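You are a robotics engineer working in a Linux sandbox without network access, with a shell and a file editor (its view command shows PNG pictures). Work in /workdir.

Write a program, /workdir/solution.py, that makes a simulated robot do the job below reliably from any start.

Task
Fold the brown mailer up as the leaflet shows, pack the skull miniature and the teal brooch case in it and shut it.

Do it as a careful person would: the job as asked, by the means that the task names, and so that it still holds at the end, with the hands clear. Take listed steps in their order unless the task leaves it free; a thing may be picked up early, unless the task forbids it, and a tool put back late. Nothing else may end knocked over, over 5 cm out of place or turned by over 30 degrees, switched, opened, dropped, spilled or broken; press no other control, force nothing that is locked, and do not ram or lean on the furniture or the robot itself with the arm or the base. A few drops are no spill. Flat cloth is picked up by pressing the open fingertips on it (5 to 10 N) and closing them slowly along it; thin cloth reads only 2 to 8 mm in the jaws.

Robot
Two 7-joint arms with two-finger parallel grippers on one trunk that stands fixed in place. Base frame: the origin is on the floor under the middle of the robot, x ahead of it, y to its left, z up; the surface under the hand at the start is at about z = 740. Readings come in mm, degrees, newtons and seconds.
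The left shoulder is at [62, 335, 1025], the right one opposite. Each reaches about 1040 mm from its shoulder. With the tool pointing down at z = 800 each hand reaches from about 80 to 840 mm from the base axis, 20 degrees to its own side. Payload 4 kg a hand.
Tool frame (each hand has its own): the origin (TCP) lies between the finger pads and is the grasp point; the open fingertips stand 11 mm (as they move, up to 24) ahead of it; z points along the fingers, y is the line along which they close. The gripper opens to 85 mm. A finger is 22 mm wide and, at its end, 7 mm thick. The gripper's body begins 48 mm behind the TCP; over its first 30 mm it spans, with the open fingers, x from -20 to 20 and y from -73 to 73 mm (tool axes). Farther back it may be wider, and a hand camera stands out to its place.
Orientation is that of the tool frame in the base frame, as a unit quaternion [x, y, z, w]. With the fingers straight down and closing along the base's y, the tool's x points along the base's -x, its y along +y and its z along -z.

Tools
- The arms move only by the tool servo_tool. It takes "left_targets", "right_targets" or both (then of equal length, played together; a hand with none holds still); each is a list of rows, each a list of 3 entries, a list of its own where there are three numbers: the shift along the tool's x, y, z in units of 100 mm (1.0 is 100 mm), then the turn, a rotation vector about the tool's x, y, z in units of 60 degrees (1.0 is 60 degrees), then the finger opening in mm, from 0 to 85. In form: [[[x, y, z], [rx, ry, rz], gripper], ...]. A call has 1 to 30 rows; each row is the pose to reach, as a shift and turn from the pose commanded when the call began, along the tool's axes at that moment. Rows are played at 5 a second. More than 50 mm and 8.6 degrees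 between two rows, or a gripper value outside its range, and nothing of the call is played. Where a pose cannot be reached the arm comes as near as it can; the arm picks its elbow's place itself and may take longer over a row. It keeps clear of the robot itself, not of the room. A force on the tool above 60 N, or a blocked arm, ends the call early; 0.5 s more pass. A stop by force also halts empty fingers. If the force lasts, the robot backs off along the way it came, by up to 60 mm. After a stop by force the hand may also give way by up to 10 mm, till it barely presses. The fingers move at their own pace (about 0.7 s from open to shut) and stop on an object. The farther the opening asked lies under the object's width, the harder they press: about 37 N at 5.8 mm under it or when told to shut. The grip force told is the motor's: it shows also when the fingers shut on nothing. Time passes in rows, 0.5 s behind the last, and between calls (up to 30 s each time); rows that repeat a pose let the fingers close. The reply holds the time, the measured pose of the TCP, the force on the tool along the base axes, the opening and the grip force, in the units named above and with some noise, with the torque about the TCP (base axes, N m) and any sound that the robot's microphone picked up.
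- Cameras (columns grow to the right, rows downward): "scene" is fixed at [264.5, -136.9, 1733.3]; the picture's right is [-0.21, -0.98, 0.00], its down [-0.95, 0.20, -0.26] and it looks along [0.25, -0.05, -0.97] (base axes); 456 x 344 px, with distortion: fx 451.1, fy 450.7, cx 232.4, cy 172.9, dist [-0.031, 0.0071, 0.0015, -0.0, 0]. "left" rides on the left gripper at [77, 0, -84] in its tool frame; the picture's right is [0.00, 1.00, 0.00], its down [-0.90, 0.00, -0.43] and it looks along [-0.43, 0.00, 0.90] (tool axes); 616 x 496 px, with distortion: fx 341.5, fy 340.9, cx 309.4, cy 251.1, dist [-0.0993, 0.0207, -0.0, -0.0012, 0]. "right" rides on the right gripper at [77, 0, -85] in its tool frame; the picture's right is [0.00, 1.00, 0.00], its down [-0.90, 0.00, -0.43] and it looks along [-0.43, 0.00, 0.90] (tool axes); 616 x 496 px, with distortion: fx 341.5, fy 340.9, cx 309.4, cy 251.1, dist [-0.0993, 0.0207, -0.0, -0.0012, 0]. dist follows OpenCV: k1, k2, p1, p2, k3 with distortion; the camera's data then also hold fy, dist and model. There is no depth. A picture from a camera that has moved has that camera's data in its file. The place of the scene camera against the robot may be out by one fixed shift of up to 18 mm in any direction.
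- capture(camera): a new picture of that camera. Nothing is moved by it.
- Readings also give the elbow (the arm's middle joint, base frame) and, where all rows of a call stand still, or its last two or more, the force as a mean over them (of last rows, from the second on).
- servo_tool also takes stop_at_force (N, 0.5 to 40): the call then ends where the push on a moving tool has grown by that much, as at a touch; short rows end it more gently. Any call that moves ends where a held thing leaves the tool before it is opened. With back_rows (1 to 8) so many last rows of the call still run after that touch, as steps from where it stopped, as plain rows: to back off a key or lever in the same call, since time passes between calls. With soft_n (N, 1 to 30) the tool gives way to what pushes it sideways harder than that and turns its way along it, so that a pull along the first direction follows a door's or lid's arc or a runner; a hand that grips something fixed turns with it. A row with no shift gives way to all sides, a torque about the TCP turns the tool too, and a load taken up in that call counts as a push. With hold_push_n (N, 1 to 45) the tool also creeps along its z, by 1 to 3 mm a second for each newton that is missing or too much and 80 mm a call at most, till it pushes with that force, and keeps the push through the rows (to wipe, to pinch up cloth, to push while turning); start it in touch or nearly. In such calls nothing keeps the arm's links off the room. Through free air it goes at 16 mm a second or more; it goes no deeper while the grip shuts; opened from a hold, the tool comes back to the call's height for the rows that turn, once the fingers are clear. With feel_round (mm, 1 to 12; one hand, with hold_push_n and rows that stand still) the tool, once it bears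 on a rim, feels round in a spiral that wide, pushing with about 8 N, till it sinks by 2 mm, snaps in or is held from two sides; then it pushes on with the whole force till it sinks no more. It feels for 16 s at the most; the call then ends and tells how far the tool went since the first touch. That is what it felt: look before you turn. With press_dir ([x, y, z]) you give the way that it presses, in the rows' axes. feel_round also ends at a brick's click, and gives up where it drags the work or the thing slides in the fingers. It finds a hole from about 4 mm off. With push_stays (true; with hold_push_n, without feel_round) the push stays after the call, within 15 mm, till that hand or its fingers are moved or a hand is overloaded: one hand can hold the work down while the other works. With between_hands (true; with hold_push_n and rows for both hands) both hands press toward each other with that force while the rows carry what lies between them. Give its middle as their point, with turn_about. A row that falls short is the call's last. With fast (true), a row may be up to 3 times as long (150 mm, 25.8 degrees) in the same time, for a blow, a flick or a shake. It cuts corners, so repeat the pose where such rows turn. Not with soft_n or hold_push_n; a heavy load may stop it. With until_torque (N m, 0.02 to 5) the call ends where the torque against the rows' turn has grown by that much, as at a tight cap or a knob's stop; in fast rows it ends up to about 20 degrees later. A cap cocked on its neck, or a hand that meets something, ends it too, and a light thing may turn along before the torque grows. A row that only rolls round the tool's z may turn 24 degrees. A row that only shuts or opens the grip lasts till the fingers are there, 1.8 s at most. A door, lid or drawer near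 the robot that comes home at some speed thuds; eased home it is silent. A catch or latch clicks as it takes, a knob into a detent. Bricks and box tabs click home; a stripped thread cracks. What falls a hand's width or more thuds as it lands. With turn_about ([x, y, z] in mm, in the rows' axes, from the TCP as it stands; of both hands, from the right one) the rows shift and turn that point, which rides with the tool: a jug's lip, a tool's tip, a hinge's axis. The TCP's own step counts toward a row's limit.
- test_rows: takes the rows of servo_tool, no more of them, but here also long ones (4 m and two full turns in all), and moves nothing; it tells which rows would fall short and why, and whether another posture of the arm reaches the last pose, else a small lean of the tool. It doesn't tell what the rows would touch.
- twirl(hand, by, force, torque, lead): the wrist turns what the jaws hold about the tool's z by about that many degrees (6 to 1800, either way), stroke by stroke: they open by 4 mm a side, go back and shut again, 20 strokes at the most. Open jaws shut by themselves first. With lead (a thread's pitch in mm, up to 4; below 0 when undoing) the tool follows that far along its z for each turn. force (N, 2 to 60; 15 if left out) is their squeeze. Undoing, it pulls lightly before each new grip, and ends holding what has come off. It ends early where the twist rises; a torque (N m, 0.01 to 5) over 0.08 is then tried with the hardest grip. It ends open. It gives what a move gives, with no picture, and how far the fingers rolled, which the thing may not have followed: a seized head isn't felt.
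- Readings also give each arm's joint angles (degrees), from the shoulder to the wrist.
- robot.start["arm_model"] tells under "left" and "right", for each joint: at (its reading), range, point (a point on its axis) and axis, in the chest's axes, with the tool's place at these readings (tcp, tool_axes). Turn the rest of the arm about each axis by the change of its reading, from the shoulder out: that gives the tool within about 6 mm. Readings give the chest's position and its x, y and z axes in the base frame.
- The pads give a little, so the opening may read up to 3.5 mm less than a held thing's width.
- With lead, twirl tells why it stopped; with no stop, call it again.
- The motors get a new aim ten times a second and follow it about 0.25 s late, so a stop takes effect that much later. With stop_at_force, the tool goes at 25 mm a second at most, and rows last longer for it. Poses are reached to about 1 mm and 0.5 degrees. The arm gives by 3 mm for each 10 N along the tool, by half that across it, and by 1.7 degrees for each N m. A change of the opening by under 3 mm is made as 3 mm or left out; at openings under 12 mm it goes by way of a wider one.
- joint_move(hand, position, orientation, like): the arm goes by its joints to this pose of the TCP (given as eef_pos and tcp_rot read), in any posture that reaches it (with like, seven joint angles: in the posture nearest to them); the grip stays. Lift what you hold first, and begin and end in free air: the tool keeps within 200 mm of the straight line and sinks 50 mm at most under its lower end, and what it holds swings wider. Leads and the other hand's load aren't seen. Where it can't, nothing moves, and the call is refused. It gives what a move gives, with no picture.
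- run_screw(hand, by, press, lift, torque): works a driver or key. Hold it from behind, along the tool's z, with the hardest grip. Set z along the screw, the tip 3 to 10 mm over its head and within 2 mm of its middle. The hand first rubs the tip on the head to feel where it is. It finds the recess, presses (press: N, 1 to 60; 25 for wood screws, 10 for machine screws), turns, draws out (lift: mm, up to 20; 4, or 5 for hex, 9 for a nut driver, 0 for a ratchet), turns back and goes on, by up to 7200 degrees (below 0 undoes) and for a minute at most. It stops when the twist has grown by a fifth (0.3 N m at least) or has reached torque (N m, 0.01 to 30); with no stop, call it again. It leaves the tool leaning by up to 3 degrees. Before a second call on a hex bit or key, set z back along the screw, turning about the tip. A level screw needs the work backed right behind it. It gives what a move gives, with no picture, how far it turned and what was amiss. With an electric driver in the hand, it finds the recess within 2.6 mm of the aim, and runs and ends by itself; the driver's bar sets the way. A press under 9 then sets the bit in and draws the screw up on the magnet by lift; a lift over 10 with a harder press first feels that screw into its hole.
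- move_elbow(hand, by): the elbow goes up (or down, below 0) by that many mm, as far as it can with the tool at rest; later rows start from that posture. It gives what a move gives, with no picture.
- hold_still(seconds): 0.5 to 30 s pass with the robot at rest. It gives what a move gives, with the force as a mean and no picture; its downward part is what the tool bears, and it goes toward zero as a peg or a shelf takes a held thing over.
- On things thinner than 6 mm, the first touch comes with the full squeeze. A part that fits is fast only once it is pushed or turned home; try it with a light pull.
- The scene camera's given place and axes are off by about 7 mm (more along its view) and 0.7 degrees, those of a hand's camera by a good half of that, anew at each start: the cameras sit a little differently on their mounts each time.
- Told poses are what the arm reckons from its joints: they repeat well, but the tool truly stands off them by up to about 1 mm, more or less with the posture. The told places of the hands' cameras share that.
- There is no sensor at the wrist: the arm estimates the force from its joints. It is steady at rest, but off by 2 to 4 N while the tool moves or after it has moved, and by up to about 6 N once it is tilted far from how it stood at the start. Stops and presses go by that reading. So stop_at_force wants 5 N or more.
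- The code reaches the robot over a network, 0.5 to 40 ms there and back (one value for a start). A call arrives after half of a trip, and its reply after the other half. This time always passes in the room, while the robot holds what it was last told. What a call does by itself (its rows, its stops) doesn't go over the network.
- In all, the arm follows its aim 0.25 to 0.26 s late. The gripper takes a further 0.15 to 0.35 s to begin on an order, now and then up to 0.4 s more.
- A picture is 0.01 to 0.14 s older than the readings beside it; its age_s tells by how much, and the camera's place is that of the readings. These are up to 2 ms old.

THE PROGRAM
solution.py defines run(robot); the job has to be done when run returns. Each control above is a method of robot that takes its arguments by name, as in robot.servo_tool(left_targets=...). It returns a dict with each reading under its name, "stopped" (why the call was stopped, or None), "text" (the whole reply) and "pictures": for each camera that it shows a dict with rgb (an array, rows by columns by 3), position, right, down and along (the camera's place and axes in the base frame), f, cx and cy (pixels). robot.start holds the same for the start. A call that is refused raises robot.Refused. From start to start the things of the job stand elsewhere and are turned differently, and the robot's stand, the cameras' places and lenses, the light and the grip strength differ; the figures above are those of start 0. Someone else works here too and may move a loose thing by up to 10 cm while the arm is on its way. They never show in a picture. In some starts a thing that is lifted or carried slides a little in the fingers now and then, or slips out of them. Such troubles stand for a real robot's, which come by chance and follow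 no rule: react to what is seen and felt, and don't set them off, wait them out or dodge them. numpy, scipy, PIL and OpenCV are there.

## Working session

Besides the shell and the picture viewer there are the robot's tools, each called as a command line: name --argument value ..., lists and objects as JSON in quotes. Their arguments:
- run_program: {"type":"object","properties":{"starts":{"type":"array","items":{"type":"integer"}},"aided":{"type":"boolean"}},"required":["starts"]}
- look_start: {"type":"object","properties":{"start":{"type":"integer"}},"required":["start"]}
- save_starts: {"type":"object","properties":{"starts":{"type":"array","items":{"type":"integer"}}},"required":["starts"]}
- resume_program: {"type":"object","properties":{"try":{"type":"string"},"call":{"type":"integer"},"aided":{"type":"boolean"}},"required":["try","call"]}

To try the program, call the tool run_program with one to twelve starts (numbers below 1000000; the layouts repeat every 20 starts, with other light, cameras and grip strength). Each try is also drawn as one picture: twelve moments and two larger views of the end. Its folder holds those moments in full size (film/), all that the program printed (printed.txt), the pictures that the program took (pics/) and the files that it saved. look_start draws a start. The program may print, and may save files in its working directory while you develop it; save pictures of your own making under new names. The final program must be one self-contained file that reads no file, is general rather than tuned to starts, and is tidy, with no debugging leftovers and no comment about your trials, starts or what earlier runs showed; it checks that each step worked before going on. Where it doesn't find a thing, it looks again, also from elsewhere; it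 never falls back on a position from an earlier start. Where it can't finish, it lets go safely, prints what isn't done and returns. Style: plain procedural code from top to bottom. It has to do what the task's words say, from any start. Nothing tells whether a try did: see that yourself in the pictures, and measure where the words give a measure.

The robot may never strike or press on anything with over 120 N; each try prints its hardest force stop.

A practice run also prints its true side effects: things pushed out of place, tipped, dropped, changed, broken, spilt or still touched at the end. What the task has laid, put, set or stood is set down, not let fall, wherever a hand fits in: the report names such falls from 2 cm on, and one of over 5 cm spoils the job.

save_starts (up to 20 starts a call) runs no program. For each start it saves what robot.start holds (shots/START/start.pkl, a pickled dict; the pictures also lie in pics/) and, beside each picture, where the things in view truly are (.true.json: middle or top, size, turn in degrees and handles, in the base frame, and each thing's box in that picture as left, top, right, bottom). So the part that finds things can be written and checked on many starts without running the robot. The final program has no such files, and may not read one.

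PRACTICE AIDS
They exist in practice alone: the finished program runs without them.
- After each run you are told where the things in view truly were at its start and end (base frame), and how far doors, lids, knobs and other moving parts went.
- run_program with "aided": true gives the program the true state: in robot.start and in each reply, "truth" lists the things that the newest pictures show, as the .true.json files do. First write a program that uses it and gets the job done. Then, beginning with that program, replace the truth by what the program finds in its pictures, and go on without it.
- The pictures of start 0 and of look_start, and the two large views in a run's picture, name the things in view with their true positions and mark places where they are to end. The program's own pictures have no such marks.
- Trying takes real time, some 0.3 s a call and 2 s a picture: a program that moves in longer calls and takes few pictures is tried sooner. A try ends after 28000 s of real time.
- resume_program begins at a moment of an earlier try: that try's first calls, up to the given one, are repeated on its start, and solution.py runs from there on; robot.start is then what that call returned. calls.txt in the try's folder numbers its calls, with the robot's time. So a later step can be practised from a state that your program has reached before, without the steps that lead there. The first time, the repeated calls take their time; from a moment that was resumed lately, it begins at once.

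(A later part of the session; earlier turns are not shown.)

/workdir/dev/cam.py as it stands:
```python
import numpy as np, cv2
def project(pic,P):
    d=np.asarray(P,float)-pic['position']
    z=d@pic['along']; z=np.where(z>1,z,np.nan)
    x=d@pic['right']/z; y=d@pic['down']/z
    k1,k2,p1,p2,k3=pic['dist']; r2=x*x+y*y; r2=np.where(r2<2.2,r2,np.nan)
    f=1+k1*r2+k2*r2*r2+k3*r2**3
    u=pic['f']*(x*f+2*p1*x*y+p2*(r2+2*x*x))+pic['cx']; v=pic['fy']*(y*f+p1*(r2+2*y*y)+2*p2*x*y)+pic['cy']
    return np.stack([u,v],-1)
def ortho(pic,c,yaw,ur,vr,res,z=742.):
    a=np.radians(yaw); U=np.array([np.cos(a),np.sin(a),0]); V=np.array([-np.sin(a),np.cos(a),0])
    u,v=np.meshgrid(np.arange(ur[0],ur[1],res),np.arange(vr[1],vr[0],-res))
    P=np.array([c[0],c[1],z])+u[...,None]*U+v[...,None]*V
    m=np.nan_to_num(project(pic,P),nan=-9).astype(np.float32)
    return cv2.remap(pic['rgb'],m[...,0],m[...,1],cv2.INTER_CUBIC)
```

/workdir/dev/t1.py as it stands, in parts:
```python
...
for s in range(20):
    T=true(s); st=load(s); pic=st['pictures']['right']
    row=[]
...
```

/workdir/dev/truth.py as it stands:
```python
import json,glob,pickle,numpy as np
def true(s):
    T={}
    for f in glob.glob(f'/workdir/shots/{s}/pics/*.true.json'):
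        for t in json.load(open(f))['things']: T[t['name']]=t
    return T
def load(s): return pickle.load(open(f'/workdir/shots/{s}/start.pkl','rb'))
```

resume_program --try "036_start18" --call 197 --aided true

```text
start 18: the program ran to its end; ended at 373 s after 32 calls; force stops 0; side effects: none; picture: runs/040_start18/film.png
truly, at the start (base frame, mm): brown mailer middle [589.0, 18.0, 741.0], turned -86.0 degrees; skull miniature middle [520.0, -220.0, 748.0], turned -165.0 degrees; brown mailer inside top [593.0, 19.0, 743.0], turned -86.0 degrees; teal brooch case middle [613.0, -260.0, 748.0], turned 87.0 degrees; brown mailer right inner wall middle [600.0, -158.0, 741.0], turned to -0.0 degrees (shut 90.0, open 0.0); brown mailer right front ear middle [517.0, -89.0, 741.0], turned to -0.0 degrees (shut 90.0, open 0.0); brown mailer left front ear middle [504.0, 116.0, 741.0], turned to -0.0 degrees (shut 90.0, open 0.0); brown mailer right wall top middle [598.0, -126.0, 741.0], turned to -0.0 degrees (shut 90.0, open 0.0); brown mailer front wall middle [509.0, 13.0, 741.0], turned to 0.0 degrees (shut 90.0, open 0.0); brown mailer right outer wall middle [596.0, -94.0, 741.0], turned to -0.0 degrees (shut 90.0, open 0.0); brown mailer left outer wall middle [583.0, 131.0, 741.0], turned to -0.0 degrees (shut 90.0, open 0.0); brown mailer left wall top middle [581.0, 163.0, 741.0], turned to -0.0 degrees (shut 90.0, open 0.0); brown mailer left inner wall middle [579.0, 194.0, 741.0], turned to -0.0 degrees (shut 90.0, open 0.0); leaflet middle [802.0, -325.0, 873.0], turned -90.0 degrees; brown mailer left back ear middle [662.0, 125.0, 741.0], turned to 0.0 degrees (shut 90.0, open 0.0); brown mailer right back ear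 middle [675.0, -79.0, 741.0], turned to 0.0 degrees (shut 90.0, open 0.0)
truly, at the end (base frame, mm): brown mailer middle [533.0, 113.0, 741.0], turned -100.0 degrees; skull miniature middle [512.0, 53.0, 768.0], turned 28.0 degrees; brown mailer inside top [537.0, 112.0, 743.0], turned -100.0 degrees; teal brooch case middle [540.0, 102.0, 751.0], turned 70.0 degrees; brown mailer right lid wing middle [567.0, 12.0, 850.0], turned to 1.0 degrees (shut 90.0, open 0.0); brown mailer right wall top middle [519.0, 34.0, 799.0], turned to 94.9 degrees (shut 90.0, open 0.0); brown mailer tuck flap middle [584.0, 103.0, 925.0], turned to -0.0 degrees (shut 90.0, open 0.0); brown mailer lid middle [584.0, 103.0, 849.0], turned to 0.4 degrees (shut 90.0, open 0.0); brown mailer right outer wall middle [518.0, 30.0, 771.0], turned to 89.6 degrees (shut 90.0, open 0.0); brown mailer right inner wall middle [520.0, 37.0, 771.0], turned to 85.3 degrees (shut 90.0, open 0.0); brown mailer right front ear middle [490.0, 39.0, 769.0], turned to 89.4 degrees (shut 90.0, open 0.0); brown mailer front wall middle [483.0, 122.0, 770.0], turned to 90.0 degrees (shut 90.0, open 0.0); brown mailer back wall middle [584.0, 103.0, 771.0], turned to 89.7 degrees (shut 90.0, open 0.0); brown mailer left wall top middle [548.0, 192.0, 800.0], turned to 90.5 degrees (shut 90.0, open 0.0); brown mailer left lid wing middle [600.0, 195.0, 850.0], turned to 1.2 degrees (shut 90.0, open 0.0); brown mailer left inner wall middle [547.0, 188.0, 771.0], turned to 88.8 degrees (shut 90.0, open 0.0)
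truly, parts that move: brown mailer right inner wall turns from 90 (shut) to 0 (open) degrees: -0 at the start, -0 to 87.2 on the way, 85.3 at the end; brown mailer right front ear turns from 90 (shut) to 0 (open) degrees: -0 at the start, -0 to 89.4 on the way, 89.4 at the end; brown mailer left front ear turns from 90 (shut) to 0 (open) degrees: -0 at the start, -0 to -0 on the way, -0 at the end; brown mailer right wall top turns from 90 (shut) to 0 (open) degrees: -0 at the start, -0 to 95.4 on the way, 94.9 at the end; brown mailer front wall turns from 90 (shut) to 0 (open) degrees: 0 at the start, 0 to 90 on the way, 90 at the end; brown mailer right outer wall turns from 90 (shut) to 0 (open) degrees: -0 at the start, -0 to 89.6 on the way, 89.6 at the end; brown mailer left outer wall turns from 90 (shut) to 0 (open) degrees: -0 at the start, -0 to 89.5 on the way, 89.5 at the end; brown mailer left wall top turns from 90 (shut) to 0 (open) degrees: -0 at the start, -0 to 90.6 on the way, 90.5 at the end
4 SNAP  ([510.0, 60.0, 741.0], -90.0, 0) FW=90 LIW=89 LLW=1 LOW=90 LWT=90 L=1 RFE=89 RIW=87 ROW=90 RWT=92
  right 23 q0 [ 32.  40.  40.  91. 148. -50.  14.] q1 [ 60.  50.  31.  88. 136. -38.  -9.] mar 25.0 j 5 elbow y -189.0 -53.0 z 1294.0
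7 SNAP  ([510.0, 60.0, 741.0], -90.0, 0) LIW=89 LLW=1 LOW=90 LWT=90 RFE=89 RIW=87 ROW=90 RWT=92
9 gripped t 340.4 | l [-230.4 -101.5  184.2] F[2.2 0.2 2. ] g30.0/0 | r [319.9 102.4   6.7] F[ 0.9  1.1 -0.7] g45.1/36
10 over t 343.9 | l [-230.4 -101.5  184.2] F[ 2.  -0.1  1.9] g30.0/0 | r [-32.3   3.9 134.3] F[ 1.1 -0.1  0.4] g45.1/35
11 SNAP  ([505.0, 103.0, 741.0], -81.0, 0) BW=90 FW=90 LIW=89 LLW=1 LWT=90 L=1 RFE=89 RIW=87 RLW=1 ROW=90 RWT=92
13 touch t 347.9 | l [-230.4 -101.5  184.2] F[ 1.8 -0.   2.1] g30.0/0 | r [-33.1   3.3  13.8] F[-0.5  0.1 -0.1] g45.1/35
14 SNAP  ([505.0, 102.0, 741.0], -81.0, 0) BW=90 FW=90 LIW=89 LLW=1 LOW=90 LWT=90 L=1 RFE=89 RIW=87 RLW=1 ROW=90 RWT=92
15 open t 349.2 | l [-230.4 -101.6  184.2] F[ 1.7 -0.1  2.1] g30.0/0 | r [-32.9   3.1  15. ] F[-0.3  0.2 -0.5] g52.1/0
18 SNAP  ([505.0, 99.0, 741.0], -81.0, 0) BW=90 FW=90 LIW=89 LLW=1 LWT=90 L=1 RFE=89 RIW=87 RLW=1 ROW=90 RWT=92
{'skull miniature': ([504.0, -225.0, 748.0], -143.0, 0), 'teal brooch case': ([514.0, 90.0, 751.0], 90.0, 0)}
  right 24 q0 [ 20.  29.  -0. 103.  13.  46.  97.] q1 [ 41.  53. -11.  75.  29.  58. 116.] mar 37.0 j 4 elbow y -267.0 -112.0 z 1279.0
21 SNAP  ([533.0, 113.0, 741.0], -100.0, 0) FW=90 LIW=89 LLW=1 LOW=90 LWT=90 RFE=89 RIW=87 RLW=1 ROW=90 RWT=92
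23 gripped t 362.9 | l [-230.4 -101.5  184.2] F[ 0.1 -0.9  2.3] g30.0/0 | r [285.1  -6.2   6.8] F[-0.1  1.   0.2] g50.0/35
24 over t 365.8 | l [-230.4 -101.4  184.2] F[ 0.5 -0.8  1.9] g30.0/0 | r [ 30.5   2.8 134.4] F[-0.6  0.7 -0.3] g50.0/36
25 SNAP  ([533.0, 113.0, 741.0], -100.0, 0) BW=90 FW=90 LIW=89 LLW=1 LWT=90 RFE=89 RIW=87 RLW=1 ROW=90 RWT=92
27 touch t 369.5 | l [-230.4 -101.6  184.2] F[ 1.4 -0.4  2. ] g30.0/0 | r [26.7  8.  33.7] F[1.  0.2 3.3] g50.5/35
28 SNAP  ([533.0, 113.0, 741.0], -100.0, 0) BW=90 FW=90 LIW=89 LLW=1 LOW=90 LWT=90 RFE=89 RIW=85 RLW=1 ROW=90 RWT=95
29 open t 371.3 | l [-230.4 -101.6  184.2] F[ 1.4 -0.3  2. ] g30.0/0 | r [26.4  7.7 34.1] F[0.7 0.9 0.8] g56.7/0
32 SNAP  ([533.0, 113.0, 741.0], -100.0, 0) BW=90 FW=90 LIW=89 LLW=1 LWT=90 RFE=89 RIW=85 RLW=1 ROW=90 RWT=95
{'skull miniature': ([512.0, 53.0, 768.0], 28.0, 90), 'teal brooch case': ([540.0, 102.0, 751.0], 70.0, 0)}
```

View /workdir/view/s.png

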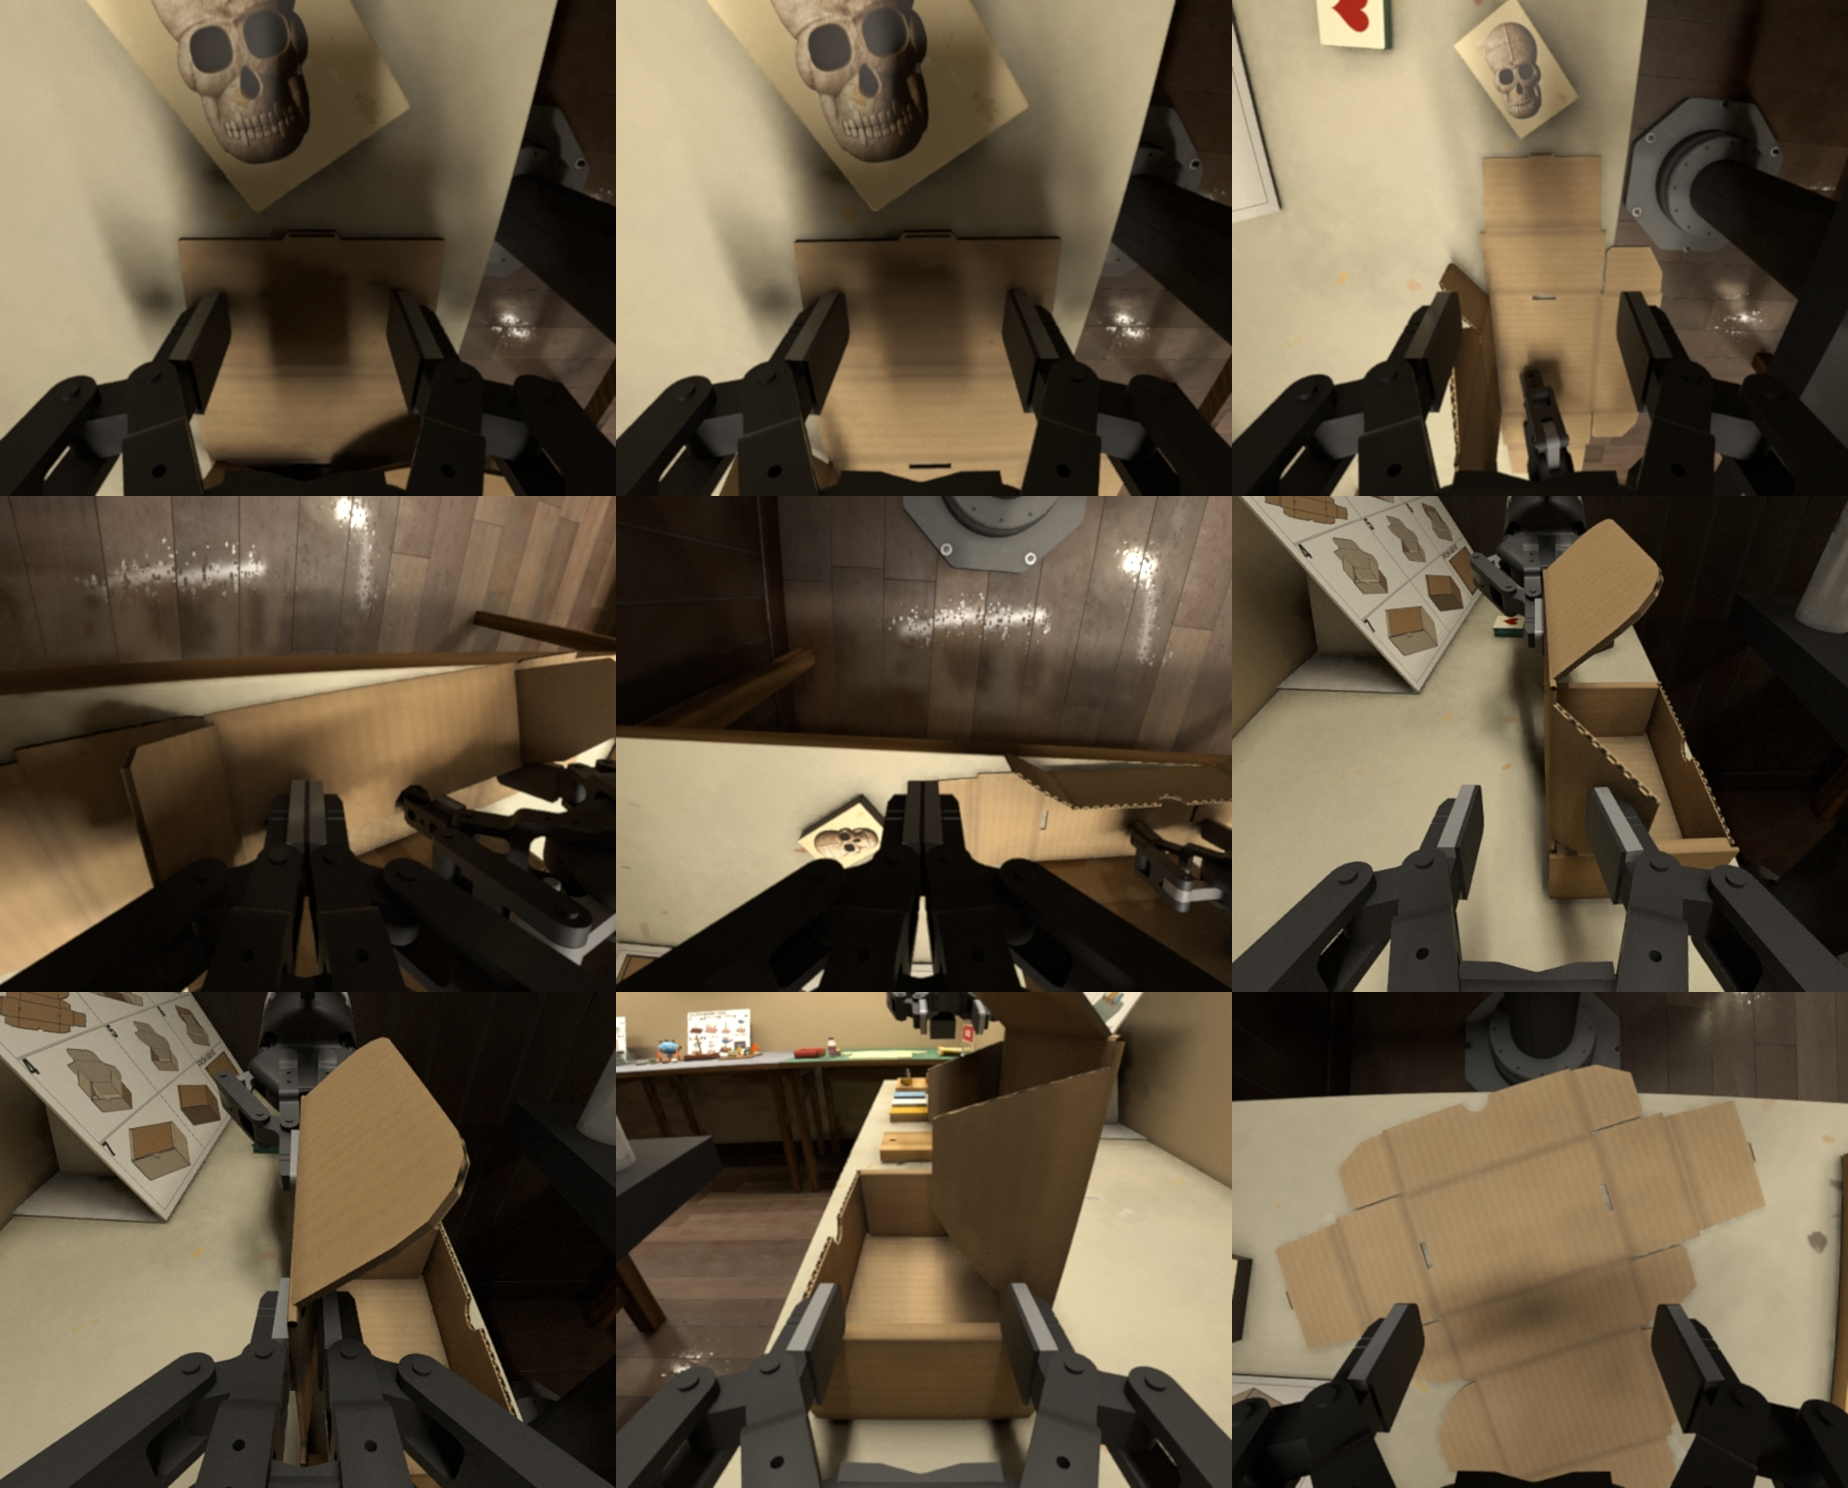

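```bash
cd /workdir/dev; cat > t6.py <<'E'
from truth import *
from cam import *
import cv2
ims=[]
for s in range(20):
    T=true(s); m=T['brown mailer']
    o={k:(v.get('centre'),v.get('yaw'),v.get('size')) for k,v in T.items() if not k.startswith('brown')}
    st=load(s)
    print(s,m['centre'][:2],m['yaw'],' '.join(f"{k[:6]}{[int(x) for x in v[0][:2]]}{v[1]:.0f}" for k,v in o.items()),'L',np.round(st['left_eef_pos']),'R',np.round(st['right_eef_pos']))
    im=ortho(st['pictures']['scene'],(620,0),-90,(-520,620),(-240,300),2.5)
    cv2.putText(im,str(s),(3,14),0,0.5,(255,255,0),1); ims.append(im[:,:,::-1])
cv2.imwrite('/workdir/view/s.png',np.vstack([np.hstack(ims[i:i+4]) for i in range(0,20,4)]))
E
python3 t6.py
```

```text
0 [529.0, -17.0] -72.0 skull [589, -281]-102 teal b[492, -378]-57 leafle[758, -356]-90 L [458.  50. 982.] R [ 542. -470. 1006.]
1 [624.0, -6.0] -90.0 skull [575, -276]144 teal b[537, -388]-15 leafle[788, -354]-88 L [ 541.   52. 1078.] R [ 511. -414. 1065.]
2 [530.0, 126.0] -93.0 skull [478, -167]-86 teal b[535, -252]-50 L [ 513.  179. 1034.] R [ 477. -261. 1044.]
3 [565.0, 19.0] -81.0 skull [563, -308]-136 teal b[471, -172]39 press [598, 305]0 L [ 527.  134. 1014.] R [ 479. -257. 1072.]
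4 [514.0, 47.0] -98.0 skull [503, -239]139 teal b[616, -188]-43 leafle[788, -297]-90 L [533. 106. 983.] R [ 557. -286.  975.]
5 [527.0, 42.0] -57.0 skull [568, -224]-106 teal b[479, -192]63 L [530. 121. 996.] R [ 474. -266. 1073.]
6 [514.0, -21.0] -78.0 skull [500, -289]171 teal b[468, -408]24 leafle[721, -416]-96 L [376.  12. 990.] R [ 531. -453.  983.]
7 [597.0, 99.0] -94.0 skull [571, -261]143 teal b[553, -165]123 press [598, 405]0 leafle[771, -253]-97 L [ 513.  178. 1022.] R [ 494. -228. 1068.]
8 [519.0, 53.0] -72.0 skull [582, -351]-111 teal b[615, -234]-103 L [ 446.  114. 1055.] R [ 449. -306. 1045.]
9 [534.0, 51.0] -64.0 skull [509, -217]-139 teal b[616, -231]44 press [598, 405]0 L [512. 183. 979.] R [ 491. -232. 1024.]
10 [625.0, 102.0] -50.0 skull [593, -342]26 teal b[493, -152]-137 press [598, 355]0 L [517. 168. 987.] R [ 422. -183. 1076.]
11 [534.0, 82.0] -112.0 skull [486, -250]-107 teal b[557, -138]98 press [598, 355]0 L [ 497.  219. 1026.] R [ 470. -273. 1074.]
12 [593.0, 97.0] 153.0 skull [555, -234]-17 teal b[462, -343]-7 press [598, 355]0 L [ 504.  204. 1000.] R [ 464. -285. 1037.]
13 [561.0, 29.0] -60.0 skull [514, -322]-105 teal b[615, -260]86 leafle[802, -325]-90 L [ 455.   64. 1075.] R [ 467. -277. 1058.]
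14 [579.0, -43.0] -56.0 skull [511, -284]176 teal b[633, -298]124 press [598, 255]0 L [458.  38. 998.] R [ 438. -321. 1069.]
15 [591.0, 65.0] -80.0 skull [518, -284]-144 teal b[501, -114]-95 press [598, 355]0 leafle[802, -325]-90 L [ 509.  192. 1002.] R [ 516. -286. 1005.]
16 [546.0, -17.0] -106.0 skull [556, -278]-129 teal b[574, -388]111 L [ 542.   32. 1078.] R [ 480. -318. 1061.]
17 [524.0, 87.0] -83.0 skull [491, -180]-111 teal b[635, -248]-77 leafle[802, -325]-90 L [ 446.  112. 1064.] R [ 502. -208.  984.]
18 [589.0, 18.0] -86.0 skull [520, -220]-165 teal b[613, -260]87 leafle[802, -325]-90 L [ 452.   86. 1070.] R [ 468. -276. 1012.]
19 [501.0, 57.0] -88.0 skull [529, -359]-44 teal b[606, -151]-180 press [598, 355]0 L [ 512.  180. 1011.] R [ 459. -292. 1050.]
```

View /workdir/view/s.png

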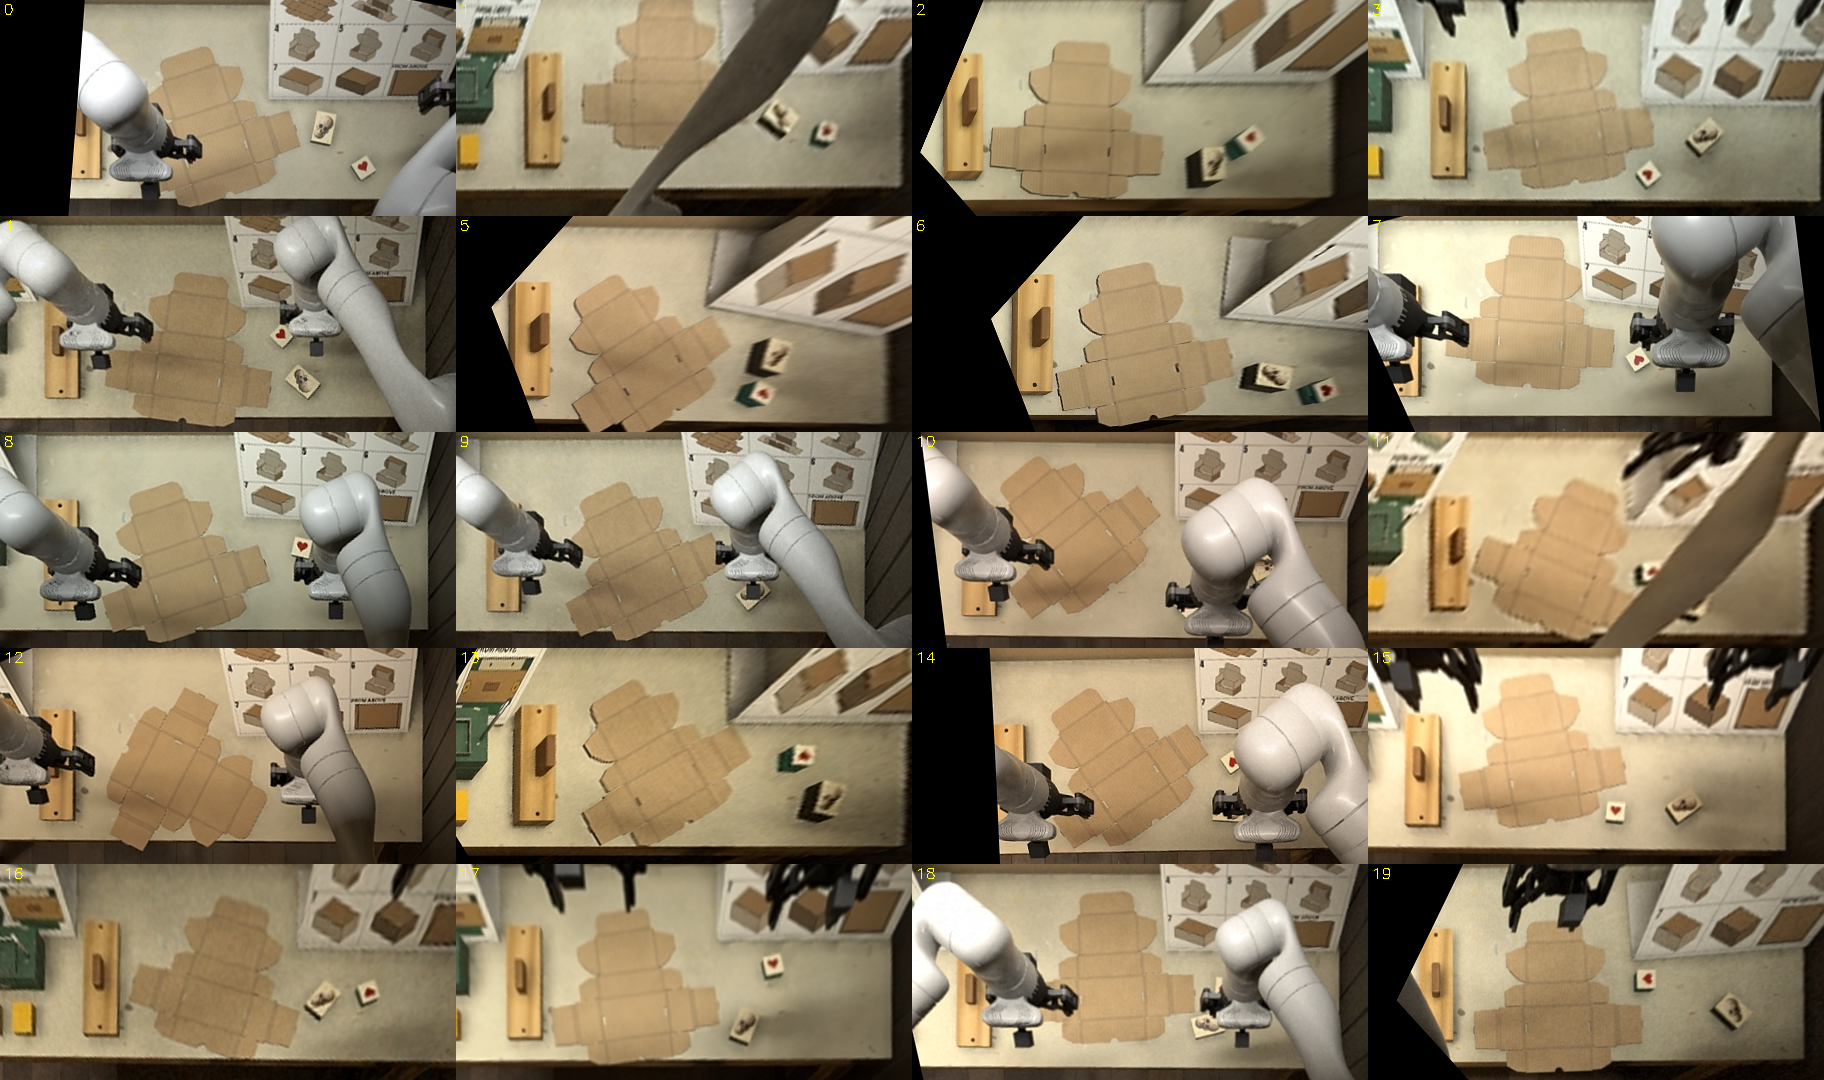

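```bash
cd /workdir; python3 - <<'E'
import pickle,numpy as np
np.set_printoptions(precision=1,suppress=True,linewidth=200)
st=pickle.load(open('shots/0/start.pkl','rb'))
for h in('left','right'):
    m=st['arm_model'][h]; print(h,m['range']); P=np.array(m['point']); print(np.linalg.norm(P-m['tcp'],axis=1)); print(P)
print([k for k in st if k!='pictures'])
E
sed -n 1,50p runs/020_start18/calls.txt | cut -c1-110 | tail -22; grep -h "heard\|held thing" -r runs/03*/printed.txt | head -8; for r in 032 036 037; do ls -l --time-style=full-iso runs/${r}_start18/{solution.py,film.png} | awk '{print $7,$9}'; tail -1 runs/${r}_start18/calls.txt | cut -c1-80; done
```

```text
left [[-175.0, 175.0], [-126.0, 126.0], [-175.0, 175.0], [2.0, 145.0], [-175.0, 175.0], [-117.0, 117.0], [-175.0, 175.0]]
[493.4 488.8 452.9 508.9 359.  309.5 142. ]
[[  60.   330.  -128.4]
 [  62.1  334.9    0. ]
 [ 156.8  301.7  185. ]
 [ 244.9  257.8  371. ]
 [ 384.7  119.1  302.4]
 [ 457.6   50.9  267.1]
 [ 457.5   50.7   99.6]]
right [[-175.0, 175.0], [-126.0, 126.0], [-175.0, 175.0], [2.0, 145.0], [-175.0, 175.0], [-117.0, 117.0], [-175.0, 175.0]]
[513.7 499.6 441.8 480.  344.3 309.5 142.1]
[[  60.  -330.  -128.4]
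 [  61.2 -335.2    0. ]
 [ 175.9 -316.2  175.4]
 [ 292.4 -286.1  348.1]
 [ 458.3 -406.3  309.3]
 [ 541.2 -469.7  290.9]
 [ 541.7 -469.5  123.5]]
['stopped', 'text', 't', 'left_eef_pos', 'left_tcp_rot', 'left_contact_force', 'left_ft_torque', 'left_opening', 'left_finger_force', 'left_joint angles', 'left_elbow', 'right_eef_pos', 'right_tcp_rot', 'right_contact_force', 'right_ft_torque', 'right_opening', 'right_finger_force', 'right_joint angles', 'right_elbow', 'chest position', 'chest axes', 'arm_model']
20 36.9 s capture
21 36.9 s capture
22 39.5 s servo_tool
23 39.5 s capture
24 39.5 s capture
25 41.5 s servo_tool
26 41.5 s capture
27 41.6 s capture
28 47.8 s servo_tool
29 47.9 s capture
30 47.9 s capture
31 48.9 s servo_tool
32 48.9 s capture
33 49.0 s capture
34 51.3 s servo_tool
35 51.4 s capture
36 51.4 s capture
37 52.4 s servo_tool
38 54.1 s servo_tool
39 56.3 s servo_tool
40 56.3 s capture
41 56.4 s capture
   ! 6 ['stopped in row 3 (left hand): the held thing left the tool; the commanded pose is now the measured one']
   ! 31 ['stopped in row 3 (right hand): the held thing left the tool; the commanded pose is now the measured one']
   ! 52 ['stopped in row 3 (left hand): the held thing left the tool; the commanded pose is now the measured one']
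   ! 6 ['stopped in row 3 (left hand): the held thing left the tool; the commanded pose is now the measured one']
   ! 23 ['stopped in row 3 (right hand): the held thing left the tool; the commanded pose is now the measured one']
   ! 36 ['stopped in row 3 (left hand): the held thing left the tool; the commanded pose is now the measured one']
   ! 6 ['stopped in row 3 (left hand): the held thing left the tool; the commanded pose is now the measured one']
   ! 23 ['stopped in row 3 (right hand): the held thing left the tool; the commanded pose is now the measured one']
00:00:00.000000000 runs/032_start18/film.png
21:12:24.552222540 runs/032_start18/solution.py
121 222.6 s capture
00:00:00.000000000 runs/036_start18/film.png
21:32:03.774538853 runs/036_start18/solution.py
197 330.0 s capture
00:00:00.000000000 runs/037_start18/film.png
21:41:13.466580228 runs/037_start18/solution.py
252 433.4 s capture
```

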